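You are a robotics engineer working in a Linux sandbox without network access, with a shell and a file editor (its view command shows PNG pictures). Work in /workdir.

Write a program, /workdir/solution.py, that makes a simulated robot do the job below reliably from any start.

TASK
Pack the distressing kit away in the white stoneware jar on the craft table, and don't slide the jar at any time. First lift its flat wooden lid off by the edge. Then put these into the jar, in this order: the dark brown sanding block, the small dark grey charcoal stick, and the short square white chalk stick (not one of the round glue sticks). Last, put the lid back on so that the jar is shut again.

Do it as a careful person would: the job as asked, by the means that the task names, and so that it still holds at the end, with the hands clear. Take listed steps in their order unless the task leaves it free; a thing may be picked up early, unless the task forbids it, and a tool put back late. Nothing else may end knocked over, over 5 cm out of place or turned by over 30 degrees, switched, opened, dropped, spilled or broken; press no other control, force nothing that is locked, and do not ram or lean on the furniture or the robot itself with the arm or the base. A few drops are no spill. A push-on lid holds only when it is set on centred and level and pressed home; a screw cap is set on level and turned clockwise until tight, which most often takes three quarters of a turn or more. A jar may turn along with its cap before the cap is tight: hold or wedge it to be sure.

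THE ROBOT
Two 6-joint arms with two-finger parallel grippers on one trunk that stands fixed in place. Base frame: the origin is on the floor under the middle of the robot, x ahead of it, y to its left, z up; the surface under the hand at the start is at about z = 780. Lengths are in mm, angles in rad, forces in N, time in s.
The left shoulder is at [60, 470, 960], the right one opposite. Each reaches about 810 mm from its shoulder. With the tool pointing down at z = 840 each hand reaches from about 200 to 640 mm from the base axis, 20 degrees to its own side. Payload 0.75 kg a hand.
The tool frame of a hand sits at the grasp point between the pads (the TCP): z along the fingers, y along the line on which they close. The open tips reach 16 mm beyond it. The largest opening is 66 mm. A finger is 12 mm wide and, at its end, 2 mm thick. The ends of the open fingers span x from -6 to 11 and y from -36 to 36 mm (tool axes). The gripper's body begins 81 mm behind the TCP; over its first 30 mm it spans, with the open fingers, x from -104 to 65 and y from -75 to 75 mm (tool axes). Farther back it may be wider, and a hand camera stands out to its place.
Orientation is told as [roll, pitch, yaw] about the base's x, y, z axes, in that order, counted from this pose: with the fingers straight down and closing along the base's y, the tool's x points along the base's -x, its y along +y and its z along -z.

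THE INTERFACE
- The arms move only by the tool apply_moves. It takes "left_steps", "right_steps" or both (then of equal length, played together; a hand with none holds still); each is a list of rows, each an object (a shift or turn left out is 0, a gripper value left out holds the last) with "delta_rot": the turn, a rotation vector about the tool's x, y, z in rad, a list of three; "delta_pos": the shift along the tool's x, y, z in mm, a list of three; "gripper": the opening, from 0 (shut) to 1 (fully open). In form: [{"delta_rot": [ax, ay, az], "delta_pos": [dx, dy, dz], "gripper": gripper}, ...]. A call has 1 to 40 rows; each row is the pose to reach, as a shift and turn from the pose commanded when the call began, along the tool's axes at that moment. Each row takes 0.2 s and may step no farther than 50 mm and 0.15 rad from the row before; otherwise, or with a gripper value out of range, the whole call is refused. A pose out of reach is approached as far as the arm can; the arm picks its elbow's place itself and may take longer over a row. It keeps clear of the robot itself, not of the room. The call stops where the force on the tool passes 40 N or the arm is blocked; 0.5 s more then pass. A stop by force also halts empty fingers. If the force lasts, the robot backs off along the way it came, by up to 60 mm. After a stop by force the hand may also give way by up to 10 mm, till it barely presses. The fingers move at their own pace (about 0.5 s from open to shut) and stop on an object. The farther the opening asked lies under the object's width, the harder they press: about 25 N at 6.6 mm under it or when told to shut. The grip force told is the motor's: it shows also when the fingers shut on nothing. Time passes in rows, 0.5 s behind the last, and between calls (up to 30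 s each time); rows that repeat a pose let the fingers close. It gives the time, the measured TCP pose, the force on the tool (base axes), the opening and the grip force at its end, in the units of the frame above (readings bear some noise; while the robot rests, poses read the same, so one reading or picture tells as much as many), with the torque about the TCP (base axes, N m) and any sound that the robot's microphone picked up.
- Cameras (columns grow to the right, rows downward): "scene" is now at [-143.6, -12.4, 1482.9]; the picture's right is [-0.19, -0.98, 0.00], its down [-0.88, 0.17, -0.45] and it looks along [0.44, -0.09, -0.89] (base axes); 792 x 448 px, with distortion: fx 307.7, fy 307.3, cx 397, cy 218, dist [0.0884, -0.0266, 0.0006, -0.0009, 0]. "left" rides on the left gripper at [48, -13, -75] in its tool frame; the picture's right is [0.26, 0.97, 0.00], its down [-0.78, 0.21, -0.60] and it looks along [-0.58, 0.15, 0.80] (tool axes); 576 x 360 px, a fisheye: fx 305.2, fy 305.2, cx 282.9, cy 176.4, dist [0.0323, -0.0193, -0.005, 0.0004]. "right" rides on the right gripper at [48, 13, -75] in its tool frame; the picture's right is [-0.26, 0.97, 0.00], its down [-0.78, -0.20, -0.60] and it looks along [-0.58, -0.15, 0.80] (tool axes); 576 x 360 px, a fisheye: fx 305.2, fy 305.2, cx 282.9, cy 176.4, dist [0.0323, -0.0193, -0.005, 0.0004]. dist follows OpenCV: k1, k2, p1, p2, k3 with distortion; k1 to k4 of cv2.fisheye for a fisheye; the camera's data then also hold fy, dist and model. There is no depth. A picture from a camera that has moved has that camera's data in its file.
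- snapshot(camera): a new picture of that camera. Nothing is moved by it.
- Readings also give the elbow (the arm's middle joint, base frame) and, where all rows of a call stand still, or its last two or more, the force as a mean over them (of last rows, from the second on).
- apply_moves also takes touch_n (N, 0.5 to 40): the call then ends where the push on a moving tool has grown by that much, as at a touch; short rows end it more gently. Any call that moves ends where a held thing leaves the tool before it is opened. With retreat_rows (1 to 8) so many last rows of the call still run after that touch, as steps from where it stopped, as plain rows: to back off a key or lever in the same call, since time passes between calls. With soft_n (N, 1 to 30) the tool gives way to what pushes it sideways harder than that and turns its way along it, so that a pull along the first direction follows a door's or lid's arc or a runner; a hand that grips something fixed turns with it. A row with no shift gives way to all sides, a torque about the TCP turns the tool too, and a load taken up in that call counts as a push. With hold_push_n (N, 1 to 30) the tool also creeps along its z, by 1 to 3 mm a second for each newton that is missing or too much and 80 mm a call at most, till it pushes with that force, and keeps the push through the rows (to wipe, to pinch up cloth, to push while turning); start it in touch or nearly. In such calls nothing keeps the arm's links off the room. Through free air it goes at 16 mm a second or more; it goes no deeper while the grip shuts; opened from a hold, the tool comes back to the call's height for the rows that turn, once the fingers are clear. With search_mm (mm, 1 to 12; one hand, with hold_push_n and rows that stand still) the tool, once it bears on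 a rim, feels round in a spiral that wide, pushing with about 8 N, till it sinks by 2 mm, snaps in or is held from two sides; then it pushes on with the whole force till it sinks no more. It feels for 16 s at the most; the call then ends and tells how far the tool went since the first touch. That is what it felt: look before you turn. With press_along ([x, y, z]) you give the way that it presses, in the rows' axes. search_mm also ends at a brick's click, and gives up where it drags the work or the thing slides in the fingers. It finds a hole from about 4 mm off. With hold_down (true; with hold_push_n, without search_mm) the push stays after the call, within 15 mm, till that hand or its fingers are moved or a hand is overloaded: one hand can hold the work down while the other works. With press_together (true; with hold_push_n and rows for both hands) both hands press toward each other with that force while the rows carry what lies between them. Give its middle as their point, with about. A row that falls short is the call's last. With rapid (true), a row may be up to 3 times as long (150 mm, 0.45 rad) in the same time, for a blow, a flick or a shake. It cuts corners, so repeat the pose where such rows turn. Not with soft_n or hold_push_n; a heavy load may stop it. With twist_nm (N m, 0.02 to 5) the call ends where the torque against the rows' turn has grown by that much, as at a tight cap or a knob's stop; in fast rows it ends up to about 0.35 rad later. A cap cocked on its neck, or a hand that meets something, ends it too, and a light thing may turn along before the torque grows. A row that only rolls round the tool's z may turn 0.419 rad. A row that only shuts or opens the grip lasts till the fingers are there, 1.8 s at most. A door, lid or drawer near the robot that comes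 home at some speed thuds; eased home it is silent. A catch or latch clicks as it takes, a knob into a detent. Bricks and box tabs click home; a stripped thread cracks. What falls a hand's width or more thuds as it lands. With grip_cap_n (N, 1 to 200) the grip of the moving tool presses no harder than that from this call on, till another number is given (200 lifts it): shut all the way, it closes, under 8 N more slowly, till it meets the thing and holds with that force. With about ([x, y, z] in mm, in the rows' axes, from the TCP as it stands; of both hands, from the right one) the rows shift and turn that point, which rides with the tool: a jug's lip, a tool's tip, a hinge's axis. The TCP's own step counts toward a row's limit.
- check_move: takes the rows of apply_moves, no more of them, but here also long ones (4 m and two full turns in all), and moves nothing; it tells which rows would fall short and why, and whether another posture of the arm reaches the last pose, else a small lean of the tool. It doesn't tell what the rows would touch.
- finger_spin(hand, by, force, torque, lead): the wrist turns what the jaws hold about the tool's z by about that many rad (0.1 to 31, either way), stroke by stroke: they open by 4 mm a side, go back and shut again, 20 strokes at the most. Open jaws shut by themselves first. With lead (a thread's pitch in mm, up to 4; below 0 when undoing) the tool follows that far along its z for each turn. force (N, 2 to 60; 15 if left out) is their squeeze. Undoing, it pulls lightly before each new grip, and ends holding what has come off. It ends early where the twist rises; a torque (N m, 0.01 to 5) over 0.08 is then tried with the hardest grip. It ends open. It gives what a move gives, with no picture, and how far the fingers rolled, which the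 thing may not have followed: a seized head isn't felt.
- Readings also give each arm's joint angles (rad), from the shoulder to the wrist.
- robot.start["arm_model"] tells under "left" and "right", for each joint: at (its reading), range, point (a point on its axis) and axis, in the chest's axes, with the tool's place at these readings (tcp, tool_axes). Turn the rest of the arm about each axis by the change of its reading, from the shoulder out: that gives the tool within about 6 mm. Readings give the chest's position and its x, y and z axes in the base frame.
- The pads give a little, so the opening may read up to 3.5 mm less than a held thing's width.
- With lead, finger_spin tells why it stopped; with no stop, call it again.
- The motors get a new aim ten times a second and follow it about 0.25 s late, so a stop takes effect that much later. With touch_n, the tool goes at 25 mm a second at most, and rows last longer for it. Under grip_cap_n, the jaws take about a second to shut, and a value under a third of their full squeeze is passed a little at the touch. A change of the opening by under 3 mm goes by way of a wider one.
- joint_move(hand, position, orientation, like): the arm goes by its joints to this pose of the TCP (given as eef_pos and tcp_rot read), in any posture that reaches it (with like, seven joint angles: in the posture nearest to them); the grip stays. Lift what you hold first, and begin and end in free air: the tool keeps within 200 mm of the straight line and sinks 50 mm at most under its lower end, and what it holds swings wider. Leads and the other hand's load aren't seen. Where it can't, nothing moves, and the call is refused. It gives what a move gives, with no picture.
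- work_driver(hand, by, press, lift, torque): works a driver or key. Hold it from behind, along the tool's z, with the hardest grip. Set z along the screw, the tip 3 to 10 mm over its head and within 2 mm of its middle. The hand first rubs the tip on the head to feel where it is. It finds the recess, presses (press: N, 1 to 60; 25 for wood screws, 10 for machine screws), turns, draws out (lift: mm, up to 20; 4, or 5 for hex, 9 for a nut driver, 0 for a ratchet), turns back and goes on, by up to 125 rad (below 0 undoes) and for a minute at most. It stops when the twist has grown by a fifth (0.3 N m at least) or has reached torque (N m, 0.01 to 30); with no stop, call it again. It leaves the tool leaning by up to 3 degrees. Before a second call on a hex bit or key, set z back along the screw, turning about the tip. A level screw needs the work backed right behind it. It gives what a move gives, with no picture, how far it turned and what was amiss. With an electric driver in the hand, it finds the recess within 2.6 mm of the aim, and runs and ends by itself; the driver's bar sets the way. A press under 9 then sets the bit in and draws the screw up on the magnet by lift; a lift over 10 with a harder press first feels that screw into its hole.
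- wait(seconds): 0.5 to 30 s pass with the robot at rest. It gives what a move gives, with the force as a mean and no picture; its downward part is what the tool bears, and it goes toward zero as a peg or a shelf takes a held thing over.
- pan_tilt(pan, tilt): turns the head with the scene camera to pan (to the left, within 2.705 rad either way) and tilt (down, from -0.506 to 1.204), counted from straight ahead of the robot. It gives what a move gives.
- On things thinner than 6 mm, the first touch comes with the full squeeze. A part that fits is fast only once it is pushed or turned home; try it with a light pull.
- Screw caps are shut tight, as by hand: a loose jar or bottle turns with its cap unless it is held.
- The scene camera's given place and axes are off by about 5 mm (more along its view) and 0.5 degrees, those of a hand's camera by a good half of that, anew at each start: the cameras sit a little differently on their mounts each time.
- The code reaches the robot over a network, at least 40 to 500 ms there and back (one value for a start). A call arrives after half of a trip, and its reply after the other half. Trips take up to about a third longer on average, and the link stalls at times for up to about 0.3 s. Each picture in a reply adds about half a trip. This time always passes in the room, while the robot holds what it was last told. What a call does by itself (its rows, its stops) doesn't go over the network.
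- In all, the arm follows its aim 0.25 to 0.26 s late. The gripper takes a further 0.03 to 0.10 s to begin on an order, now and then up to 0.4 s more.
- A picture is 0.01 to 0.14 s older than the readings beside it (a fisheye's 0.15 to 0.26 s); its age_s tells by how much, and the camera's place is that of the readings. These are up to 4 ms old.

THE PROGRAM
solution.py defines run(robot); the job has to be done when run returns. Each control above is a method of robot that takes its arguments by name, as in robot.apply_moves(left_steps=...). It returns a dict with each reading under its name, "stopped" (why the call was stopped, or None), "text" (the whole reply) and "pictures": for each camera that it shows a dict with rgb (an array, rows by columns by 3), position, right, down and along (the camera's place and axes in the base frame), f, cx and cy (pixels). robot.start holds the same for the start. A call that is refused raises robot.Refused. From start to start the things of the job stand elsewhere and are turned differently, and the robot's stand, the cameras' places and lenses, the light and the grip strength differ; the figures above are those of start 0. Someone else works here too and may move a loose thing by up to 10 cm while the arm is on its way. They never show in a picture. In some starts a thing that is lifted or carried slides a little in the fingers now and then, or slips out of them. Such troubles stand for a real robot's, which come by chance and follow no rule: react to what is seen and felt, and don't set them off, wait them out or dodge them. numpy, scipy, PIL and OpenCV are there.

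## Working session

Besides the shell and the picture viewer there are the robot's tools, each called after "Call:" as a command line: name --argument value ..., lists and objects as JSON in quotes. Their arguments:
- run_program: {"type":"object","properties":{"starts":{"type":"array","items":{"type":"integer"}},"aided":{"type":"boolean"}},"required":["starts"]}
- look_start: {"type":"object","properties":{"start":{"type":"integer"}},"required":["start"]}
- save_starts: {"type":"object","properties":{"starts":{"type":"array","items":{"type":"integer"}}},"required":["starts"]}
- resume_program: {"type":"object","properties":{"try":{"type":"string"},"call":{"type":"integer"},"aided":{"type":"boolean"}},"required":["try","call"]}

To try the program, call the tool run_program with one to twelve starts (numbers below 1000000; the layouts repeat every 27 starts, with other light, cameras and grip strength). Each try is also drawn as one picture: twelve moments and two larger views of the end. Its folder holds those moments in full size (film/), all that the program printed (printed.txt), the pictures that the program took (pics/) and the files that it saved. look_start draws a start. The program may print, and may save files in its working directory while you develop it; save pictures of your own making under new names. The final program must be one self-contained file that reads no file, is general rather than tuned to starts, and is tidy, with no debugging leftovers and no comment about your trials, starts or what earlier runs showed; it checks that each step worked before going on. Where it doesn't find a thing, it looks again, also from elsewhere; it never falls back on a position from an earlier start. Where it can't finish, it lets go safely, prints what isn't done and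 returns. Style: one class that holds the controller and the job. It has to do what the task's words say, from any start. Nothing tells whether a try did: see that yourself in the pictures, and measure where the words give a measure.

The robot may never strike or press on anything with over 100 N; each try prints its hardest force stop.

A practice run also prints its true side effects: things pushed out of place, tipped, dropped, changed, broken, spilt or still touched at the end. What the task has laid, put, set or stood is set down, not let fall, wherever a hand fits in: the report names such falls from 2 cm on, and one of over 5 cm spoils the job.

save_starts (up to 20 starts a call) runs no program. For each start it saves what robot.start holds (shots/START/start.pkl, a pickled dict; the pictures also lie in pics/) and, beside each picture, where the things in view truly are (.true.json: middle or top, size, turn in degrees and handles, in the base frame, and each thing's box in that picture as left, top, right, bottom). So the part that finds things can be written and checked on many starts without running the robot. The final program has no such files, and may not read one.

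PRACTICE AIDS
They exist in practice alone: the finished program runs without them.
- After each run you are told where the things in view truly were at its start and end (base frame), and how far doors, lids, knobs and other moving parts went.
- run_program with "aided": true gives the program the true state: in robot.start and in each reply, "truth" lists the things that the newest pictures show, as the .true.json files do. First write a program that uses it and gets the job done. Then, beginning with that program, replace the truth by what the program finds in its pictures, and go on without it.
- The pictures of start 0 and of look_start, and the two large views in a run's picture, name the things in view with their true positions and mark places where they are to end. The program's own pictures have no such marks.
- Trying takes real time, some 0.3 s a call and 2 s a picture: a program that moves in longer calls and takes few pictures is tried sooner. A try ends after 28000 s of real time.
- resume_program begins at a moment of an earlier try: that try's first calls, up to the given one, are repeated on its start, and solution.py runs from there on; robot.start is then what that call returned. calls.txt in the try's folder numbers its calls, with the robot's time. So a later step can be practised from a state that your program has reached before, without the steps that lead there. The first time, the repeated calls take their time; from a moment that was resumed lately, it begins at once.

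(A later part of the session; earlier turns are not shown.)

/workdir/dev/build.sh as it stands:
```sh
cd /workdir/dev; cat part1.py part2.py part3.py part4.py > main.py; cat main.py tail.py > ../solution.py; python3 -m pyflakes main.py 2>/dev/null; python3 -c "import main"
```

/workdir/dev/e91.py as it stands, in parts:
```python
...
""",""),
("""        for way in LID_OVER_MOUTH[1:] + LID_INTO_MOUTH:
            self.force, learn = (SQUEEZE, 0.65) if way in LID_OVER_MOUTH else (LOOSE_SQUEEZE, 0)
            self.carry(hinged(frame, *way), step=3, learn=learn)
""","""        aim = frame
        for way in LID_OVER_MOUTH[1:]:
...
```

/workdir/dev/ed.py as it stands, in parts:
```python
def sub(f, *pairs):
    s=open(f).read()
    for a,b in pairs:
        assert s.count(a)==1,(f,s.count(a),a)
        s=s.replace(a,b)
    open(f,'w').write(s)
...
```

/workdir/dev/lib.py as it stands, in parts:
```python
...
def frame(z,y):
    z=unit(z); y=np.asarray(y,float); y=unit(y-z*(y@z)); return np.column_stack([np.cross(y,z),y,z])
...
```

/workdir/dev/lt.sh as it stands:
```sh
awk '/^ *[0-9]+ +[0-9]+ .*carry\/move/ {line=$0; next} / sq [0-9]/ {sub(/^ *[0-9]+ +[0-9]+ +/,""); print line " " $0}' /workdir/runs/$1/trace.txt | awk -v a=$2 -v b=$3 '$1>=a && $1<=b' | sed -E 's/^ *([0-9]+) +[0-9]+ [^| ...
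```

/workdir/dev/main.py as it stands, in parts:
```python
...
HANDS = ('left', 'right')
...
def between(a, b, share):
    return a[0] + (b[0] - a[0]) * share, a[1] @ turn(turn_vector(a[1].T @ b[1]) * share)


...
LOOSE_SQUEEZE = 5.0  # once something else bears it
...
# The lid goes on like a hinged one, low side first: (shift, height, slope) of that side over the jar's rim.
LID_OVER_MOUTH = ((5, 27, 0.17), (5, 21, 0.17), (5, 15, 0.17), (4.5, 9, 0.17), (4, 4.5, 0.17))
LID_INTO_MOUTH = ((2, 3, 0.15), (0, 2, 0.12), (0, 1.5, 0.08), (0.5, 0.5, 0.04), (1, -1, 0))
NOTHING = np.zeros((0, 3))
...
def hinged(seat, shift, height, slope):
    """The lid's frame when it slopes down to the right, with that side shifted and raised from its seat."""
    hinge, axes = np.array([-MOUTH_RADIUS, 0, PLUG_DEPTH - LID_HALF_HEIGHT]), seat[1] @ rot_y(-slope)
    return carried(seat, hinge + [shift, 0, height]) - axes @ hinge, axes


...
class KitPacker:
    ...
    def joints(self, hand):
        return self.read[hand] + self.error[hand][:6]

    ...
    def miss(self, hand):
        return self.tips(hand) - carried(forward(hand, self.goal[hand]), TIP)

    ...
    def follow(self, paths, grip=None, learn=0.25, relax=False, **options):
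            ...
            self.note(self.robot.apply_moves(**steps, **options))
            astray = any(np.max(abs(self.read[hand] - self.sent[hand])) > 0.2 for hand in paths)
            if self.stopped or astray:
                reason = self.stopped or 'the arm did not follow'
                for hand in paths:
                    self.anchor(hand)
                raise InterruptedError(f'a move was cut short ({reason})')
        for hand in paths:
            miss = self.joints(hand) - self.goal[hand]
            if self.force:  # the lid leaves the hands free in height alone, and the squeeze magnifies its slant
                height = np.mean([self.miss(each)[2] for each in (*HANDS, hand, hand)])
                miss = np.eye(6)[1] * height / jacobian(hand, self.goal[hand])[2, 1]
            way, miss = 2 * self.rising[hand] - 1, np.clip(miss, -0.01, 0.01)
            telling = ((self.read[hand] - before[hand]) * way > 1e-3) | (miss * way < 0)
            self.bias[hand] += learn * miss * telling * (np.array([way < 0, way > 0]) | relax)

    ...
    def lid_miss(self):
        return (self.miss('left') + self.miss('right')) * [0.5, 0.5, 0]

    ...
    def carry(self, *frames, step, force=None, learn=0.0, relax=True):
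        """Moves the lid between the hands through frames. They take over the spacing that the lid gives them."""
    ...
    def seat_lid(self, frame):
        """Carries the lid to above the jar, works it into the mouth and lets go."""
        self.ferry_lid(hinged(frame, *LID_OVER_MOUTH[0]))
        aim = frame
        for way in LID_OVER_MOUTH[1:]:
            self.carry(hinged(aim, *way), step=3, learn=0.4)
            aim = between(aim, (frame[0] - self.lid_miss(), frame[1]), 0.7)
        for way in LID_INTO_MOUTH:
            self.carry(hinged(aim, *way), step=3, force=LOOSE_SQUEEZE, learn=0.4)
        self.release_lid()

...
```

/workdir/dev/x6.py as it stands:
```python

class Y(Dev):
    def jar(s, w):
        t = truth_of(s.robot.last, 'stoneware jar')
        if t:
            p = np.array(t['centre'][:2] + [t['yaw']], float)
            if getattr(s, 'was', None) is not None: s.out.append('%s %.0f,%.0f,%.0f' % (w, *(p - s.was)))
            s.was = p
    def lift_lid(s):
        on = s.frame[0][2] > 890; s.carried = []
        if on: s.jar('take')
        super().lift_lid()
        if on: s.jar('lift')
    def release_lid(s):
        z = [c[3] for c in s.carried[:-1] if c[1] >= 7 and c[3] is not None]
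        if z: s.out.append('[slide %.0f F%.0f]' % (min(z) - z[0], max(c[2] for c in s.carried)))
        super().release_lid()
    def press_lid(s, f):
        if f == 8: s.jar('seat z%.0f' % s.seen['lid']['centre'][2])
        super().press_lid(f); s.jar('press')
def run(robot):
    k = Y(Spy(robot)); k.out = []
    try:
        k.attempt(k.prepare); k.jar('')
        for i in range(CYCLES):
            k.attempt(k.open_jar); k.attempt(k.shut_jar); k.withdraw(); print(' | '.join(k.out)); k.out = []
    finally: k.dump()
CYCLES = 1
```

```bash
cd /workdir; cat > dev/st.sh <<'E'
# seating trace(s) of a run
r=$1; grep "take " runs/$r/printed.txt
n=$(grep "press_lid" runs/$r/trace.txt | head -1 | awk '{print $1}')
a=$(grep HOLD runs/$r/trace.txt | sed -n 2p | awk '{print $1}')
b=$(grep HOLD runs/$r/trace.txt | sed -n 3p | awk '{print $1}'); b=${b:-9999}
sh dev/lt.sh $r $a $b | tail -${2:-12}
E
for r in 1013 1014 1009 1015 1010; do echo == $r; sh dev/st.sh 075_start$r; done
```

```text
== 1013
take 1,-1,0 | lift 2,0,360 | [slide -2 F19] | [slide -1 F33] | seat z907 -3,-2,-359 | press 0,0,0
127 | l [431.9 131.8 949.6] m[0.1 2 -2.1] F23 | r [415.7 38.8 941.2] m[-0.1 0.5 5 ] F33 sq 10 gap 0.2 [-2.8 2.7 -2.4] 6 [421 83]
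128 | l [432.9 133.1 944.8] m[1.2 3.1 -0.9] F15 | r [416.8 39.6 938.7] m[1 1.5 8.4] F10 sq 8.2 gap 0.2 [-2.8 2.6 -2.7] 5 [421 83]
129 | l [432.6 132.3 935.9] m[1.6 3.9 -3.9] F14 | r [416.2 39.1 931.7] m[1.2 2.6 7.5] F8 sq 10 gap -0.1 [-2.4 2.3 -2.8] 3 [421 83]
130 | l [432.4 131.5 931.2] m[1.9 5.1 -2.5] F19 | r [416.1 38.7 926 ] m[1.7 3.5 7.7] F8 sq 10 gap -0.2 [-2.3 2.9 -2.6] 5 [421 83]
131 | l [432 129.2 925.3] m[2.1 4.4 -3.9] F14 | r [416.3 35.9 918.9] m[2.3 2.2 5.1] F8 sq 10 gap 0.1 [-3.1 2.5 -3.1] 5 [421 83]
132 | l [430.4 125.8 923.8] m[1.4 1.9 -2 ] F15 | r [414.5 32.8 913.6] m[1 0.9 1.4] F5 sq 5 gap 0.3 [-2.5 2.7 -2.7] 8 [420 84]
133 | l [429.6 124.1 923.5] m[0.8 1.6 1.6] F7 | r [413.8 31.6 910.2] m[0.5 1.6 -1 ] F4 sq 5 gap 0.3 [-2.7 3.1 -0.9] 8 [420 83]
134 | l [429.9 124.3 919.9] m[1 1.2 2.3] F7 | r [413.4 31.9 908.2] m[0.1 1.6 -2.3] F4 sq 5 gap 0.1 [-2.6 2.9 -0.1] 6 [420 83]
135 | l [429.7 124.6 914.7] m[0.7 0.6 2 ] F6 | r [413.5 31.3 906.1] m[0.1 0.2 -3.3] F8 sq 5 gap 0.4 [-2.6 3.1 0.6] 3 [419 83]
136 | l [429.3 125.8 909.2] m[0.1 1 1.9] F10 | r [413.4 32.6 904.9] m[-0.1 0.8 -2.9] F7 sq 5 gap 0.2 [-3.3 1.8 1.9] 2 [418 82]
137 | l [428.9 125 909.3] m[-0.3 0.1 1.9] F8 | r [412.5 33.2 904.3] m[-1 1.4 -3.5] F5 sq 5 gap -0.5 [-2.7 1.9 2.2] 1 [418 81]
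138 | l [429.2 126.1 907.5] m[0 1.3 0.1] F6 | r [411.4 32.9 903 ] m[-2.1 1.1 -4.9] F5 sq 0 gap 0.3 [-2.3 1.5 2.8] 1 [418 81]
== 1014
take 0,-1,1 | lift 0,0,1 | [slide -1 F23] | [slide -2 F31] | seat z911 -1,-4,-1 | press 0,0,0
128 | l [433.9 128.3 945.5] m[0.4 3.6 -6.1] F18 | r [418.9 37.1 945.7] m[0.6 1.9 10.4] F30 sq 10 gap -1.5 [1.6 3.3 -3.6] 0 [427 80]
129 | l [436 130.3 937 ] m[2.9 6.1 -8.5] F16 | r [421.2 39.7 948 ] m[2.6 4 18.7] F9 sq 10 gap -2.8 [1.4 2  -3.5] 7 [427 80]
130 | l [433.7 126.1 932 ] m[2.7 6.6 -7.3] F16 | r [418.9 35 937.9] m[2 1.6 14.4] F8 sq 10 gap -2.1 [1.7 2.5 -2.9] 4 [427 80]
131 | l [433.9 125.6 928.3] m[3.3 6.3 -5 ] F16 | r [419.3 34.2 930.8] m[2.7 2.3 13.4] F12 sq 10 gap -1.7 [2.4 3.1 -3.6] 1 [427 80]
132 | l [432.4 125.3 924.6] m[2.4 6.4 -4.4] F20 | r [417.5 33.8 924.9] m[1.6 3.2 12 ] F8 sq 10 gap -1.4 [2  3.4 -3.7] 0 [427 80]
133 | l [431.7 120.8 924.5] m[1.2 3.6 -1.1] F9 | r [416 29.2 917.7] m[0.1 1 6.4] F8 sq 5 gap -0.6 [2.2 3  -3.1] 4 [427 80]
134 | l [432 119.4 922.8] m[1.8 3.6 1 ] F8 | r [416.2 27.7 915.3] m[0.6 1.4 5.1] F16 sq 5 gap -0.5 [1.9 3.5 -2 ] 3 [427 79]
135 | l [431.3 118.5 915.5] m[1 2.1 -2 ] F7 | r [414.9 28.8 909 ] m[-0.7 2.2 -0.5] F4 sq 5 gap -1.4 [2.9 1.3 2.7] 2 [426 76]
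136 | l [430.8 119 911.4] m[0.3 1.7 -1.3] F7 | r [415.5 29.4 908.5] m[-0.3 2.1 0.1] F2 sq 5 gap -1.6 [2.9 1.8 3.1] 4 [426 76]
137 | l [431.1 119 908.5] m[0.5 0.9 1.1] F8 | r [416.3 30.3 907.9] m[0.4 2.3 1.3] F3 sq 5 gap -2.1 [2.3 1.4 2.8] 6 [426 76]
138 | l [430.8 118.9 907.3] m[0.2 0.8 -0.1] F5 | r [416.4 30.7 907.2] m[0.5 2.7 0.6] F3 sq 5 gap -2.4 [1.4 1.2 3.8] 6 [426 76]
139 | l [430 121 905.8] m[-0.6 2.9 -1.6] F2 | r [415.1 29.4 903.3] m[-0.8 1.4 -3.4] F2 sq 0 gap -0.7 [2.5 0.8 6.5] 5 [426 76]
== 1009
take 1,0,0 | lift 0,0,0 | [slide -2 F23] | [slide -3 F28] | seat z907 -1,-1,0 | press 0,-1,0
126 | l [440.4 136.3 949.3] m[-1.9 1.3 -1.8] F23 | r [425.7 44 941.4] m[-1.5 0.3 5.8] F28 sq 10 gap -0.3 [-2.1 3.8 -4.3] 6 [431 90]
127 | l [442.1 138.9 943 ] m[0.1 4 -2.1] F12 | r [426.8 45.9 942.1] m[-0.7 2 12.5] F14 sq 10 gap -0.6 [-2.4 3.6 -4.5] 2 [431 90]
128 | l [442 137.6 933.7] m[-0.5 5.1 -5.3] F19 | r [426.8 44.9 932.6] m[-0.7 2.9 9 ] F8 sq 10 gap -0.7 [-2.4 3.8 -4.2] 2 [431 90]
129 | l [443.5 135.2 930.2] m[0.9 4.6 -2.8] F14 | r [427.8 42.6 923.3] m[0 2.3 5.6] F7 sq 10 gap -0.3 [-1.7 4.1 -3.7] 5 [431 90]
130 | l [442.4 133.5 927.4] m[0.3 3.1 -1.2] F15 | r [426.5 41.1 917.9] m[-0.2 1.8 4.8] F7 sq 10 gap -0.1 [-2.4 4.7 -3.7] 7 [431 90]
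131 | l [440.8 132 925.6] m[-1.3 2.3 0.4] F14 | r [424.9 40 910.5] m[-1.4 1.9 -1 ] F4 sq 5 gap 0.2 [-1.9 4  -4.1] 8 [431 90]
132 | l [440.7 129.8 922.2] m[-1.2 1.5 0.9] F7 | r [424.4 38 907.7] m[-1.6 1.7 -2.8] F5 sq 5 gap 0.1 [-2.5 4.1 -0.9] 9 [431 90]
133 | l [441 129.9 918.8] m[-0.9 1 1.8] F7 | r [424.5 37.7 906.5] m[-1.6 1.2 -3.4] F7 sq 5 gap 0.1 [-2.8 4.2 -0.7] 6 [431 89]
134 | l [440.8 131.8 912.2] m[-1.3 1.9 0.1] F7 | r [425.2 38.1 905.9] m[-0.9 0.8 -2.8] F13 sq 5 gap 0.5 [-3  4.1 -0.1] 2 [431 90]
135 | l [441 132.3 909.6] m[-1.3 1.7 2.8] F10 | r [424.9 39.1 903.5] m[-1.4 1.1 -3.6] F3 sq 5 gap 0.2 [-1.9 3.3 0.5] 0 [431 90]
136 | l [440.6 131.5 906.9] m[-1.7 0.9 0.1] F7 | r [424.6 40.2 903.9] m[-1.7 2.2 -3.2] F4 sq 5 gap -0.7 [-2.6 3.1 3.6] 2 [430 89]
137 | l [441 132.3 906.1] m[-1.2 1.7 -0.7] F4 | r [424.2 39.1 901.9] m[-2.1 1.1 -5.2] F14 sq 0 gap 0.3 [-2.6 3.3 3 ] 0 [430 89]
== 1015
take 1,-2,1 | lift 1,0,1 | [slide -1 F20] | [slide -1 F30] | seat z907 0,-1,0 | press 0,0,0
126 | l [415.3 130.8 947.4] m[-0.4 2.4 -4.2] F25 | r [399.2 39.3 943.1] m[-0.6 0.9 7.6] F30 sq 10 gap -1 [0.8 2  -3.2] 2 [408 81]
127 | l [415.4 133.3 939.6] m[-0.1 5.2 -6 ] F17 | r [399.9 41.5 943.8] m[-0 2.8 14.3] F10 sq 10 gap -1.5 [0.3 1.6 -2.7] 4 [408 81]
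128 | l [416.1 131.4 933.2] m[0.8 6.6 -6.2] F18 | r [400.4 39.9 936.4] m[0.1 3.5 12.8] F11 sq 10 gap -1.6 [0.8 1.4 -2.8] 3 [408 81]
129 | l [416.3 128.8 928.7] m[1.4 6.2 -4.8] F15 | r [400.2 37.4 925.3] m[0.4 3.1 7.7] F10 sq 10 gap -1 [0.7 0.9 -3 ] 3 [408 81]
130 | l [416.3 128 926.9] m[1.6 5.5 -2.1] F15 | r [400.4 36.7 920.2] m[1.5 3.5 7.2] F7 sq 10 gap -0.8 [0.7 1.6 -3.5] 4 [408 81]
131 | l [413.9 123 926 ] m[0.1 1.8 0.3] F6 | r [397.4 32 912 ] m[-0.8 0.8 0.5] F11 sq 5 gap -0.3 [1.4 1.5 -3 ] 9 [408 81]
132 | l [414.3 122.1 923 ] m[0.8 2.4 1.2] F8 | r [397.7 30.7 910.1] m[-0.2 1.4 -0.3] F5 sq 5 gap -0.2 [1  1.6 -2.5] 7 [407 81]
133 | l [413.8 122.6 918.1] m[0.1 2.2 0.6] F9 | r [397 30.9 907.7] m[-0.9 1.4 -2 ] F14 sq 5 gap -0.2 [1.6 1.2 -1.9] 4 [408 80]
134 | l [414.5 123.7 913.8] m[0.7 2.4 1.1] F10 | r [397.5 31.4 905.9] m[-0.5 1.1 -2.7] F7 sq 5 gap -0.1 [1  1.5 -1.8] 2 [408 80]
135 | l [414.6 123.9 911.3] m[0.6 1.8 3.9] F6 | r [398.1 31.9 905.4] m[-0.1 0.9 -1.6] F10 sq 5 gap -0.3 [0.7 1.1 -1.3] 0 [408 80]
136 | l [414.7 123.9 910.7] m[0.7 1.8 3.3] F11 | r [397.8 32 905.2] m[-0.3 1 -1.7] F10 sq 5 gap -0.4 [0.7 1.1 -1 ] 0 [408 80]
137 | l [414.2 125.5 905.5] m[0.2 3.4 -1.9] F4 | r [397.7 31.5 904.2] m[-0.5 0.6 -2.8] F4 sq 0 gap 0.6 [1.1 0.5 2.2] 0 [408 80]
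== 1010
take 1,0,0 | lift 0,0,1 | [slide -0 F20] | [slide -0 F29] | seat z907 -1,-2,2 | press 0,0,0
128 | l [413.1 157.7 952 ] m[-0.2 1 0.8] F21 | r [398 65.7 941.6] m[1.4 0.3 5.3] F29 sq 9.3 gap -0.3 [4.5 0.3 -2.8] 7 [409 108]
129 | l [414.8 160.1 945.3] m[2.4 3.5 0.1] F13 | r [398.9 67.7 942.4] m[1.5 2.2 12 ] F10 sq 9.4 gap -0.6 [4.1 0.1 -2.8] 2 [409 108]
130 | l [413.4 158.6 938.1] m[2 4.3 -1 ] F17 | r [397.6 66.1 932 ] m[1.8 2.2 7.6] F6 sq 9.7 gap -0.3 [4.5 -0.3 -2 ] 4 [409 108]
131 | l [412.5 156.9 932.1] m[1.6 3.7 -1.1] F19 | r [396.9 64.9 925.5] m[1.5 2.7 7.2] F9 sq 9.9 gap -0.5 [4.3 0.1 -2.8] 5 [409 108]
132 | l [412.2 157.1 926.5] m[1.3 4.8 -2.1] F21 | r [397.1 64.9 919.9] m[1.6 3.2 6.1] F9 sq 10 gap -0.5 [4.4 0  -3.2] 5 [409 108]
133 | l [410.6 153.4 923.6] m[0.2 3.2 -1.7] F9 | r [395.2 60.8 912.9] m[-0.3 1.7 0.6] F6 sq 5 gap 0.1 [4.1 -0.1 -2.2] 8 [409 108]
134 | l [411.2 151.1 921.9] m[1 2.3 0.5] F6 | r [395.3 58.6 909.6] m[0.2 1.2 -1.6] F8 sq 5 gap 0.2 [3.7 0.2 -1.8] 8 [408 108]
135 | l [411.3 151.1 918.7] m[1.1 1.7 1.6] F11 | r [394.4 58.4 906.8] m[-0.9 0.8 -3.8] F8 sq 5 gap 0.4 [4.1 0.3 -1.8] 5 [408 107]
136 | l [410.7 151.6 914.1] m[0.3 1.2 1.9] F11 | r [395 58.9 905.7] m[-0.3 0.5 -3.8] F12 sq 5 gap 0 [4.1 -0.2 -0.9] 2 [407 107]
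137 | l [412.2 152.1 910 ] m[1.7 1 3.1] F6 | r [395.9 59.2 904 ] m[0.5 0.1 -3.9] F2 sq 5 gap 0 [3.9 0.3 0 ] 0 [408 106]
138 | l [412 152 909.9] m[1.5 0.9 3 ] F8 | r [395.4 59.2 903.2] m[-0.1 0.1 -4.7] F9 sq 5 gap 0.1 [4.3 0.4 0.5] 0 [408 106]
139 | l [411.3 153.2 906.1] m[0.7 2.1 -0.8] F6 | r [394.8 59.5 902.4] m[-0.7 0.4 -5.5] F11 sq 0 gap 0.5 [5  -0.3 2.8] 0 [408 106]
```

```bash
cd /workdir/dev; cat > e60.py <<'E'
from ed import *
sub('part3.py',
 ("""LID_OVER_MOUTH = ((5, 27, 0.17), (5, 21, 0.17), (5, 15, 0.17), (4.5, 9, 0.17), (4, 4.5, 0.17))
LID_INTO_MOUTH = ((2, 3, 0.15), (0, 2, 0.12), (0, 1.5, 0.08), (0.5, 0.5, 0.04), (1, -1, 0))""",
  """LID_OVER_MOUTH = tuple((4.5, height, 0.17) for height in (27, 23, 19, 15, 12, 9, 6))
LID_INTO_MOUTH = ((4, 4, 0.16), (2, 3, 0.14), (0.5, 2, 0.11), (0, 1.5, 0.075), (0, 0.5, 0.04), (0, -1, 0))"""),
 ("""            miss = self.joints(hand) - self.goal[hand]
""", """            miss = np.clip(self.joints(hand) - self.goal[hand], -0.01, 0.01)
"""),
 ("""                height = np.mean([self.miss(each)[2] for each in (*HANDS, hand, hand)])
""", """                height = np.mean([self.miss(each)[2] for each in (*HANDS, hand, hand)]).clip(-10, 10)
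"""),
 ("""            way, miss = 2 * self.rising[hand] - 1, np.clip(miss, -0.01, 0.01)
""", """            way = 2 * self.rising[hand] - 1
"""))
sub('part4.py',
 ("""        for way in LID_OVER_MOUTH[1:]:
            self.carry(hinged(aim, *way), step=3, learn=0.4)
            aim = between(aim, (frame[0] - self.lid_miss(), frame[1]), 0.7)
        for way in LID_INTO_MOUTH:
            self.carry(hinged(aim, *way), step=3, force=LOOSE_SQUEEZE, learn=0.4)
""", """        for way in LID_OVER_MOUTH[1:] + LID_INTO_MOUTH:
            self.carry(hinged(aim, *way), step=3, force=LOOSE_SQUEEZE if way in LID_INTO_MOUTH else None, learn=0.4)
            aim = between(aim, (frame[0] - self.lid_miss(), frame[1]), 0.7)
"""))
E
python3 e60.py; cd ..; sh dev/build.sh; cd dev; cat main.py tail.py x6.py > ../solution.py
```

```text
(no output)
```

Call:
run_program --starts '[1011,1013,1014,1015,1009,1010]' --aided true

```text
start 1011: the program ran to its end; ended at 335 s after 163 calls; force stops 0; side effects: none; picture: runs/076_start1011/film.png
truly, at the start (base frame, mm): stoneware jar middle [411.0, 81.0, 841.0], turned 178.0 degrees; sanding block middle [295.0, -55.0, 792.0], turned 5.0 degrees; charcoal stick middle [587.0, -84.0, 784.0], turned 43.0 degrees; square chalk stick middle [277.0, -2.0, 785.0], turned 18.0 degrees; lid middle [411.0, 81.0, 906.0], turned 178.0 degrees; dried paint chip middle [308.0, 212.0, 781.0], turned -90.0 degrees; red wooden star middle [488.0, 226.0, 783.0], turned -65.0 degrees; sandpaper middle [462.0, -105.0, 781.0]; stained wooden star middle [468.0, 295.0, 783.0], turned -90.0 degrees; plastic wrapper middle [552.0, 97.0, 781.0]; cream wooden star middle [547.0, 282.0, 783.0], turned -40.0 degrees; old brown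 brush middle [561.0, 37.0, 784.0], turned 2.0 degrees; wicker basket with handle middle [397.0, -376.0, 857.0], turned -73.0 degrees; burlap strip middle [430.0, 400.0, 781.0]; lime lid middle [672.0, -119.0, 914.0], turned -90.0 degrees
truly, at the end (base frame, mm): stoneware jar middle [411.0, 79.0, 841.0], turned 177.0 degrees; sanding block middle [295.0, -55.0, 792.0], turned 5.0 degrees; charcoal stick middle [587.0, -84.0, 784.0], turned 43.0 degrees; square chalk stick middle [277.0, -2.0, 785.0], turned 18.0 degrees; wicker basket with handle middle [397.0, -376.0, 857.0], turned -73.0 degrees; burlap strip middle [430.0, 400.0, 781.0]; gingham ribbon middle [430.0, 490.0, 780.0]; dried paint chip middle [308.0, 212.0, 781.0], turned -90.0 degrees; stained wooden star middle [468.0, 295.0, 783.0], turned -90.0 degrees; glue gun trigger middle [368.0, -636.0, 796.0], slid to -0.0 (shut 0.0, open 11.0); lid middle [411.0, 79.0, 906.0], turned 169.0 degrees; glue gun middle [379.0, -642.0, 796.0], turned -90.0 degrees; red wooden star middle [488.0, 226.0, 783.0], turned -65.0 degrees; cream wooden star middle [547.0, 282.0, 783.0], turned -40.0 degrees; loaded glue stick middle [268.0, -719.0, 797.0], slid to 0.0 (shut 0.0, open 90.0)
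truly, parts that move: glue gun trigger slides from 0 (shut) to 11 (open) mm: -0 at the start, -0 to -0 on the way, -0 at the end; loaded glue stick slides from 0 (shut) to 90 (open) mm: 0 at the start, 0 to 0 on the way, 0 at the end; glue gun switch slides from 0 (shut) to 7 (open) mm: 0 at the start, 0 to 0 on the way, 0 at the end
    60 heard: pop
    151 heard: snap
take 1,-2,-1 | lift 0,0,0 | [slide -0 F24] | [slide -4 F33] | seat z907 -1,0,0 | press 0,0,0

start 1013: the program ran to its end; ended at 327 s after 161 calls; force stops 0; side effects: none; picture: runs/076_start1013/film.png
truly, at the start (base frame, mm): stoneware jar middle [418.0, 84.0, 841.0], turned -180.0 degrees; sanding block middle [295.0, -35.0, 792.0], turned 118.0 degrees; charcoal stick middle [545.0, -38.0, 783.0], turned 81.0 degrees; square chalk stick middle [302.0, 105.0, 785.0], turned 27.0 degrees; lid middle [418.0, 84.0, 906.0], turned -180.0 degrees; dried paint chip middle [308.0, 212.0, 781.0], turned -90.0 degrees; sandpaper middle [462.0, -105.0, 781.0]; red wooden star middle [488.0, 226.0, 783.0], turned -65.0 degrees; stained wooden star middle [468.0, 295.0, 783.0], turned -90.0 degrees; plastic wrapper middle [552.0, 97.0, 781.0]; old brown brush middle [561.0, 37.0, 784.0], turned 2.0 degrees; wicker basket with handle middle [397.0, -376.0, 857.0], turned -73.0 degrees; lime lid middle [672.0, -119.0, 914.0], turned -90.0 degrees; cream wooden star middle [547.0, 282.0, 783.0], turned -40.0 degrees; burlap strip middle [430.0, 400.0, 781.0]
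truly, at the end (base frame, mm): stoneware jar middle [421.0, 84.0, 841.0], turned -177.0 degrees; sanding block middle [295.0, -35.0, 792.0], turned 118.0 degrees; charcoal stick middle [545.0, -38.0, 783.0], turned 81.0 degrees; square chalk stick middle [302.0, 105.0, 785.0], turned 27.0 degrees; wicker basket with handle middle [397.0, -376.0, 857.0], turned -73.0 degrees; burlap strip middle [430.0, 400.0, 781.0]; gingham ribbon middle [430.0, 490.0, 780.0]; dried paint chip middle [308.0, 212.0, 781.0], turned -90.0 degrees; stained wooden star middle [468.0, 295.0, 783.0], turned -90.0 degrees; glue gun trigger middle [368.0, -636.0, 796.0], slid to -0.0 (shut 0.0, open 11.0); lid middle [421.0, 84.0, 906.0], turned -168.0 degrees; glue gun middle [379.0, -642.0, 796.0], turned -90.0 degrees; red wooden star middle [488.0, 226.0, 783.0], turned -65.0 degrees; cream wooden star middle [547.0, 282.0, 783.0], turned -40.0 degrees; loaded glue stick middle [268.0, -719.0, 797.0], slid to 0.0 (shut 0.0, open 90.0)
truly, parts that move: glue gun trigger slides from 0 (shut) to 11 (open) mm: -0 at the start, -0 to -0 on the way, -0 at the end; loaded glue stick slides from 0 (shut) to 90 (open) mm: 0 at the start, 0 to 0 on the way, 0 at the end; glue gun switch slides from 0 (shut) to 7 (open) mm: 0 at the start, 0 to 0 on the way, 0 at the end
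    59 heard: pop
    150 heard: snap
take 2,0,2 | lift 2,0,0 | [slide -1 F20] | [slide -0 F30] | seat z907 -1,0,1 | press 0,0,0

start 1014: the program ran to its end; ended at 344 s after 161 calls; force stops 0; side effects: none; picture: runs/076_start1014/film.png
truly, at the start (base frame, mm): stoneware jar middle [427.0, 81.0, 841.0], turned 16.0 degrees; sanding block middle [265.0, 38.0, 792.0], turned -84.0 degrees; charcoal stick middle [586.0, -46.0, 783.0], turned 98.0 degrees; square chalk stick middle [371.0, -10.0, 785.0], turned 2.0 degrees; lid middle [427.0, 81.0, 906.0], turned 16.0 degrees; dried paint chip middle [308.0, 212.0, 781.0], turned -90.0 degrees; sandpaper middle [462.0, -105.0, 781.0]; wicker basket with handle middle [397.0, -376.0, 857.0], turned -73.0 degrees; red wooden star middle [488.0, 226.0, 783.0], turned -65.0 degrees; stained wooden star middle [468.0, 295.0, 783.0], turned -90.0 degrees; plastic wrapper middle [552.0, 97.0, 781.0]; old brown brush middle [561.0, 37.0, 784.0], turned 2.0 degrees; lime lid middle [672.0, -119.0, 914.0], turned -90.0 degrees; cream wooden star middle [547.0, 282.0, 783.0], turned -40.0 degrees
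truly, at the end (base frame, mm): stoneware jar middle [427.0, 80.0, 841.0], turned 17.0 degrees; sanding block middle [265.0, 38.0, 792.0], turned -84.0 degrees; charcoal stick middle [586.0, -46.0, 783.0], turned 98.0 degrees; square chalk stick middle [371.0, -10.0, 785.0], turned 2.0 degrees; wicker basket with handle middle [397.0, -376.0, 857.0], turned -73.0 degrees; burlap strip middle [430.0, 400.0, 781.0]; gingham ribbon middle [430.0, 490.0, 780.0]; dried paint chip middle [308.0, 212.0, 781.0], turned -90.0 degrees; stained wooden star middle [468.0, 295.0, 783.0], turned -90.0 degrees; glue gun trigger middle [368.0, -636.0, 796.0], slid to -0.0 (shut 0.0, open 11.0); lid middle [428.0, 81.0, 907.0], turned 13.0 degrees; glue gun middle [379.0, -642.0, 796.0], turned -90.0 degrees; red wooden star middle [488.0, 226.0, 783.0], turned -65.0 degrees; cream wooden star middle [547.0, 282.0, 783.0], turned -40.0 degrees; loaded glue stick middle [268.0, -719.0, 797.0], slid to 0.0 (shut 0.0, open 90.0)
truly, parts that move: glue gun trigger slides from 0 (shut) to 11 (open) mm: -0 at the start, -0 to -0 on the way, -0 at the end; loaded glue stick slides from 0 (shut) to 90 (open) mm: 0 at the start, 0 to 0 on the way, 0 at the end; glue gun switch slides from 0 (shut) to 7 (open) mm: 0 at the start, 0 to 0 on the way, 0 at the end
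    60 heard: pop
    141 heard: snap
take 0,-1,0 | lift 0,0,1 | [slide -1 F19] | [slide -2 F32] | seat z907 0,0,0 | press 0,0,0

start 1015: the program ran to its end; ended at 399 s after 158 calls; force stops 0; side effects: none; picture: runs/076_start1015/film.png
truly, at the start (base frame, mm): stoneware jar middle [406.0, 83.0, 841.0], turned -125.0 degrees; sanding block middle [387.0, -58.0, 792.0], turned -37.0 degrees; charcoal stick middle [606.0, -36.0, 783.0], turned -137.0 degrees; square chalk stick middle [260.0, -11.0, 785.0], turned 96.0 degrees; lid middle [406.0, 83.0, 906.0], turned -125.0 degrees; dried paint chip middle [308.0, 212.0, 781.0], turned -90.0 degrees; red wooden star middle [488.0, 226.0, 783.0], turned -65.0 degrees; sandpaper middle [462.0, -105.0, 781.0]; stained wooden star middle [468.0, 295.0, 783.0], turned -90.0 degrees; wicker basket with handle middle [397.0, -376.0, 857.0], turned -73.0 degrees; burlap strip middle [430.0, 400.0, 781.0]; cream wooden star middle [547.0, 282.0, 783.0], turned -40.0 degrees; plastic wrapper middle [552.0, 97.0, 781.0]; old brown brush middle [561.0, 37.0, 784.0], turned 2.0 degrees; lime lid middle [672.0, -118.0, 914.0], turned -90.0 degrees
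truly, at the end (base frame, mm): stoneware jar middle [406.0, 81.0, 841.0], turned -124.0 degrees; sanding block middle [387.0, -58.0, 792.0], turned -37.0 degrees; charcoal stick middle [606.0, -36.0, 783.0], turned -137.0 degrees; square chalk stick middle [260.0, -11.0, 785.0], turned 96.0 degrees; wicker basket with handle middle [397.0, -376.0, 857.0], turned -73.0 degrees; burlap strip middle [430.0, 400.0, 781.0]; gingham ribbon middle [430.0, 490.0, 780.0]; dried paint chip middle [308.0, 212.0, 781.0], turned -90.0 degrees; stained wooden star middle [468.0, 295.0, 783.0], turned -90.0 degrees; lid middle [406.0, 81.0, 906.0], turned -123.0 degrees; glue gun trigger middle [368.0, -636.0, 796.0], slid to -0.0 (shut 0.0, open 11.0); glue gun middle [379.0, -642.0, 796.0], turned -90.0 degrees; red wooden star middle [488.0, 226.0, 783.0], turned -65.0 degrees; cream wooden star middle [547.0, 282.0, 783.0], turned -40.0 degrees; loaded glue stick middle [269.0, -719.0, 797.0], slid to 0.0 (shut 0.0, open 90.0)
truly, parts that move: glue gun trigger slides from 0 (shut) to 11 (open) mm: -0 at the start, -0 to -0 on the way, -0 at the end; loaded glue stick slides from 0 (shut) to 90 (open) mm: 0 at the start, 0 to 0 on the way, 0 at the end; glue gun switch slides from 0 (shut) to 7 (open) mm: 0 at the start, 0 to 0 on the way, 0 at the end
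    58 heard: pop
    146 heard: snap
take 0,-1,0 | lift 1,0,1 | [slide -1 F20] | [slide -3 F31] | seat z907 -1,-1,0 | press 0,0,0

start 1009: the program ran to its end; ended at 379 s after 162 calls; force stops 0; side effects: none; picture: runs/076_start1009/film.png
truly, at the start (base frame, mm): stoneware jar middle [430.0, 90.0, 841.0], turned -90.0 degrees; sanding block middle [301.0, -20.0, 792.0], turned -137.0 degrees; charcoal stick middle [378.0, -60.0, 783.0], turned 51.0 degrees; square chalk stick middle [326.0, 74.0, 785.0], turned -146.0 degrees; lid middle [430.0, 90.0, 906.0], turned -90.0 degrees; dried paint chip middle [308.0, 212.0, 781.0], turned -90.0 degrees; red wooden star middle [488.0, 226.0, 783.0], turned -65.0 degrees; sandpaper middle [462.0, -105.0, 781.0]; stained wooden star middle [468.0, 295.0, 783.0], turned -90.0 degrees; wicker basket with handle middle [397.0, -376.0, 857.0], turned -73.0 degrees; plastic wrapper middle [552.0, 97.0, 781.0]; cream wooden star middle [547.0, 282.0, 783.0], turned -40.0 degrees; burlap strip middle [430.0, 400.0, 781.0]; old brown brush middle [561.0, 37.0, 784.0], turned 2.0 degrees; lime lid middle [672.0, -119.0, 914.0], turned -90.0 degrees
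truly, at the end (base frame, mm): stoneware jar middle [432.0, 89.0, 841.0], turned -91.0 degrees; sanding block middle [301.0, -20.0, 792.0], turned -137.0 degrees; charcoal stick middle [378.0, -60.0, 783.0], turned 51.0 degrees; square chalk stick middle [326.0, 74.0, 785.0], turned -146.0 degrees; wicker basket with handle middle [397.0, -376.0, 857.0], turned -73.0 degrees; burlap strip middle [430.0, 400.0, 781.0]; gingham ribbon middle [430.0, 490.0, 780.0]; dried paint chip middle [308.0, 212.0, 781.0], turned -90.0 degrees; stained wooden star middle [468.0, 295.0, 783.0], turned -90.0 degrees; glue gun trigger middle [368.0, -636.0, 796.0], slid to -0.0 (shut 0.0, open 11.0); lid middle [432.0, 89.0, 906.0], turned -100.0 degrees; glue gun middle [379.0, -642.0, 796.0], turned -90.0 degrees; red wooden star middle [488.0, 226.0, 783.0], turned -65.0 degrees; cream wooden star middle [547.0, 282.0, 783.0], turned -40.0 degrees; loaded glue stick middle [268.0, -719.0, 797.0], slid to 0.0 (shut 0.0, open 90.0)
truly, parts that move: glue gun trigger slides from 0 (shut) to 11 (open) mm: -0 at the start, -0 to -0 on the way, -0 at the end; loaded glue stick slides from 0 (shut) to 90 (open) mm: 0 at the start, 0 to 0 on the way, 0 at the end; glue gun switch slides from 0 (shut) to 7 (open) mm: 0 at the start, 0 to 0 on the way, 0 at the end
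    57 heard: pop
    151 heard: snap
take 1,-1,-1 | lift 1,0,0 | [slide -0 F23] | [slide -4 F28] | seat z907 0,0,0 | press 0,0,0

start 1010: the program ran to its end; ended at 346 s after 162 calls; force stops 0; side effects: none; picture: runs/076_start1010/film.png
truly, at the start (base frame, mm): stoneware jar middle [408.0, 108.0, 841.0], turned -60.0 degrees; sanding block middle [364.0, -46.0, 792.0], turned 104.0 degrees; charcoal stick middle [421.0, 0.0, 783.0], turned -110.0 degrees; square chalk stick middle [279.0, 59.0, 785.0], turned -115.0 degrees; lid middle [408.0, 108.0, 906.0], turned -60.0 degrees; sandpaper middle [462.0, -105.0, 781.0]; dried paint chip middle [308.0, 212.0, 781.0], turned -90.0 degrees; red wooden star middle [488.0, 226.0, 783.0], turned -65.0 degrees; stained wooden star middle [468.0, 295.0, 783.0], turned -90.0 degrees; old brown brush middle [561.0, 37.0, 784.0], turned 2.0 degrees; wicker basket with handle middle [397.0, -376.0, 857.0], turned -73.0 degrees; lime lid middle [672.0, -119.0, 914.0], turned -90.0 degrees; burlap strip middle [430.0, 400.0, 781.0]; plastic wrapper middle [552.0, 97.0, 781.0]; cream wooden star middle [547.0, 282.0, 783.0], turned -40.0 degrees; white cap middle [680.0, -39.0, 873.0], turned -70.0 degrees
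truly, at the end (base frame, mm): stoneware jar middle [410.0, 108.0, 841.0], turned -59.0 degrees; sanding block middle [364.0, -46.0, 792.0], turned 104.0 degrees; charcoal stick middle [421.0, 0.0, 783.0], turned -110.0 degrees; square chalk stick middle [279.0, 59.0, 785.0], turned -115.0 degrees; wicker basket with handle middle [397.0, -376.0, 857.0], turned -73.0 degrees; burlap strip middle [430.0, 400.0, 781.0]; gingham ribbon middle [430.0, 490.0, 780.0]; lid middle [410.0, 108.0, 906.0], turned -55.0 degrees; dried paint chip middle [308.0, 212.0, 781.0], turned -90.0 degrees; stained wooden star middle [468.0, 295.0, 783.0], turned -90.0 degrees; glue gun trigger middle [368.0, -636.0, 796.0], slid to -0.0 (shut 0.0, open 11.0); glue gun middle [379.0, -642.0, 796.0], turned -90.0 degrees; red wooden star middle [488.0, 226.0, 783.0], turned -65.0 degrees; cream wooden star middle [547.0, 282.0, 783.0], turned -40.0 degrees; loaded glue stick middle [268.0, -719.0, 797.0], slid to 0.0 (shut 0.0, open 90.0)
truly, parts that move: glue gun trigger slides from 0 (shut) to 11 (open) mm: -0 at the start, -0 to -0 on the way, -0 at the end; loaded glue stick slides from 0 (shut) to 90 (open) mm: 0 at the start, 0 to 0 on the way, 0 at the end; glue gun switch slides from 0 (shut) to 7 (open) mm: 0 at the start, 0 to 0 on the way, 0 at the end
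    60 heard: pop
    151 heard: snap
take 2,0,1 | lift 0,0,0 | [slide -0 F20] | [slide -0 F30] | seat z907 0,0,0 | press 0,0,0
```

```bash
cd /workdir; for r in 1011 1014; do echo == $r; sh dev/st.sh 076_start$r 15; done; cp dev/part3.py dev/old/part3_v6.py; cp dev/part4.py dev/old/part4_v6.py; cp dev/main.py dev/final_v3.py; cp dev/main.py solution.py; awk 'length>120' solution.py | wc -l; python3 -m pyflakes solution.py 2>&1 | head
```

```text
== 1011
take 1,-2,-1 | lift 0,0,0 | [slide -0 F24] | [slide -4 F33] | seat z907 -1,0,0 | press 0,0,0
129 | l [420.1 129.5 941.8] m[-0.7 3.7 -9.5] F28 | r [404.4 38.2 952.1] m[-0.9 0.9 14.5] F33 sq 10 gap -2.3 [-1.3 -0.8 -6 ] 7 [412 79]
130 | l [422 130.4 939.9] m[1.5 5.2 -7.3] F17 | r [406.1 38.1 946.4] m[0.6 0.3 12.7] F27 sq 8 gap -1.5 [-1.1 -0.3 -6.1] 4 [412 79]
131 | l [422.2 130.3 935.1] m[2.3 6.3 -8.2] F16 | r [406.4 39 946.4] m[1.7 3.8 16.8] F9 sq 10 gap -2.4 [-0.3 -0.7 -5.8] 7 [412 79]
132 | l [421.5 126.7 933.8] m[2.5 5.7 -5.4] F14 | r [405.3 34.7 937.8] m[1.4 0.8 12.1] F14 sq 10 gap -1.4 [-0.4 -0.7 -5.8] 2 [412 79]
133 | l [419.5 126.8 930.5] m[0.5 4.3 -5.9] F16 | r [403.4 34.8 931.6] m[0.1 1.3 9.1] F16 sq 10 gap -1.1 [-0.5 0.2 -6 ] 1 [412 79]
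134 | l [420 126.1 930.3] m[-0.1 2.8 -3.1] F15 | r [404.3 34.1 922.8] m[-0.1 0.3 3.3] F7 sq 10 gap -0.5 [-0.1 0.9 -6.6] 5 [412 79]
135 | l [420.3 125.5 929.5] m[-0.3 0.5 -1 ] F13 | r [404.1 34.3 916.3] m[-1.1 0.2 -0 ] F23 sq 10 gap -0.4 [-0.2 1.1 -6.9] 9 [412 79]
136 | l [421.4 125.9 928.1] m[-0.1 0 0.5] F8 | r [405.6 34.6 915 ] m[0.3 -0.1 0.7] F7 sq 5 gap -0.3 [-0.5 0.7 -7.5] 8 [412 79]
137 | l [421 125.4 926.2] m[0.1 0.5 1.5] F8 | r [404.7 33.7 913.3] m[0.1 0.1 -0 ] F5 sq 5 gap -0.1 [0.2 1.4 -6.8] 8 [412 79]
138 | l [420.8 126 919.6] m[0.2 2.1 -1.3] F9 | r [404.6 33 912.8] m[0.3 0.7 0.5] F6 sq 5 gap 0.2 [-0.7 0.5 -3.2] 7 [412 79]
139 | l [420.4 124.6 916.3] m[-0.1 1.4 -0.7] F6 | r [404.4 32.1 910.4] m[0.3 0.8 -1.2] F3 sq 5 gap -0.1 [-0.4 -0.4 -1.4] 7 [412 79]
140 | l [421.2 123.6 914.4] m[0.6 0.1 1.7] F6 | r [404.5 31.6 909.3] m[0.3 0.1 -1.3] F15 sq 5 gap -0.3 [-0.8 0.4 0.2] 7 [412 79]
141 | l [421.2 123.8 910.9] m[0.9 -0.7 3.6] F5 | r [404.5 32.2 907.7] m[0.5 -0.3 -1.2] F5 sq 5 gap -0.5 [-0.9 -0  1.7] 6 [412 79]
142 | l [420.3 124 908.6] m[-0.1 -0.5 1.4] F6 | r [404.1 32.8 907.7] m[0 0.3 -1.2] F11 sq 5 gap -0.8 [-1.2 0.6 3.9] 5 [411 79]
143 | l [419.6 126.3 905 ] m[-0.8 1.8 -2.2] F6 | r [403.7 31.4 907 ] m[-0.3 -1.1 -1.9] F12 sq 0 gap 1 [-0.7 0.2 1 ] 0 [411 79]
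== 1014
take 0,-1,0 | lift 0,0,1 | [slide -1 F19] | [slide -2 F32] | seat z907 0,0,0 | press 0,0,0
127 | l [433.2 127.4 949 ] m[0 3.3 -5.1] F23 | r [418.5 36.3 947.7] m[-0.2 1.2 11.6] F32 sq 10 gap -1.5 [2.2 3.2 -5.4] 1 [427 80]
128 | l [434.7 128.1 946.4] m[1.7 4.4 -3.6] F12 | r [419.5 37 946.3] m[0.7 1.5 14.2] F13 sq 8.6 gap -1.6 [1.9 3.4 -5.4] 1 [427 80]
129 | l [435.6 126.1 942.6] m[3.3 4.5 -3.4] F13 | r [420.9 35.1 944.6] m[3.2 1.6 16.4] F13 sq 10 gap -1.8 [2.7 2.4 -5.6] 1 [427 80]
130 | l [434.1 124.6 938.2] m[3.7 3.9 -3.8] F12 | r [419.3 33.3 939 ] m[3.1 0.3 14.8] F21 sq 10 gap -1.6 [2.3 3  -5.6] 1 [427 80]
131 | l [433.7 125 935.7] m[3.8 3.7 -3.3] F14 | r [418.7 34 932.2] m[3.1 0.8 11.1] F12 sq 10 gap -1.4 [1.8 3.5 -6 ] 2 [427 80]
132 | l [433.2 124.5 935 ] m[3.3 2.8 -1.1] F13 | r [418.1 34 924.5] m[2.8 0.9 6.4] F11 sq 10 gap -1 [2.4 3.8 -5.7] 7 [427 80]
133 | l [433.3 124.4 932.4] m[3.2 2.2 -0.7] F13 | r [417.7 34 920.1] m[2.4 1 5.1] F16 sq 10 gap -0.8 [2.5 3.8 -5.3] 8 [427 80]
134 | l [432.8 124.7 928.3] m[2.2 2.3 -1.9] F8 | r [417.5 33.9 914.2] m[2.3 1.2 1.2] F4 sq 5 gap -0.5 [1.8 3.7 -6.2] 8 [427 80]
135 | l [431.7 121.6 924.8] m[0.8 0.7 -2.5] F13 | r [416.3 31 910.5] m[1 0.1 -1.5] F11 sq 5 gap -0.6 [2  3.7 -5.6] 7 [427 80]
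136 | l [432.1 121.5 923.4] m[0.3 0.6 -0.1] F5 | r [416.8 30.9 910.1] m[0.6 0.4 -0.8] F8 sq 5 gap -0.7 [2.6 3.8 -4.7] 7 [427 80]
137 | l [432.2 121.4 919.4] m[-0.2 0.2 -0.3] F10 | r [416.6 30.4 906.6] m[-0.2 -0 -3.7] F5 sq 5 gap -0.6 [2.6 3.1 -3 ] 4 [427 80]
138 | l [433.4 122.3 916.9] m[0.2 0.2 1.6] F7 | r [418.5 31.3 907 ] m[1 0.3 -2.1] F3 sq 5 gap -0.9 [2.1 3.2 -3.9] 2 [427 80]
139 | l [433.5 122.6 913.2] m[0.6 0.2 3.2] F7 | r [417.9 31 905.3] m[0.8 -0.2 -2.2] F10 sq 5 gap -0.6 [2.3 3.2 -2.2] 0 [427 80]
140 | l [433.6 122.6 912 ] m[0.7 0.2 2 ] F4 | r [417.9 31.4 905.5] m[0.8 0.1 -2 ] F8 sq 5 gap -0.8 [2.2 3  -1.7] 0 [427 80]
141 | l [433.8 124.1 910.3] m[0.9 1.7 0.3] F8 | r [416.3 30.7 903.3] m[-0.8 -0.5 -4.2] F7 sq 0 gap 0.4 [2  3.6 0.2] 0 [427 80]
0
python3.13: No module named pyflakes
```

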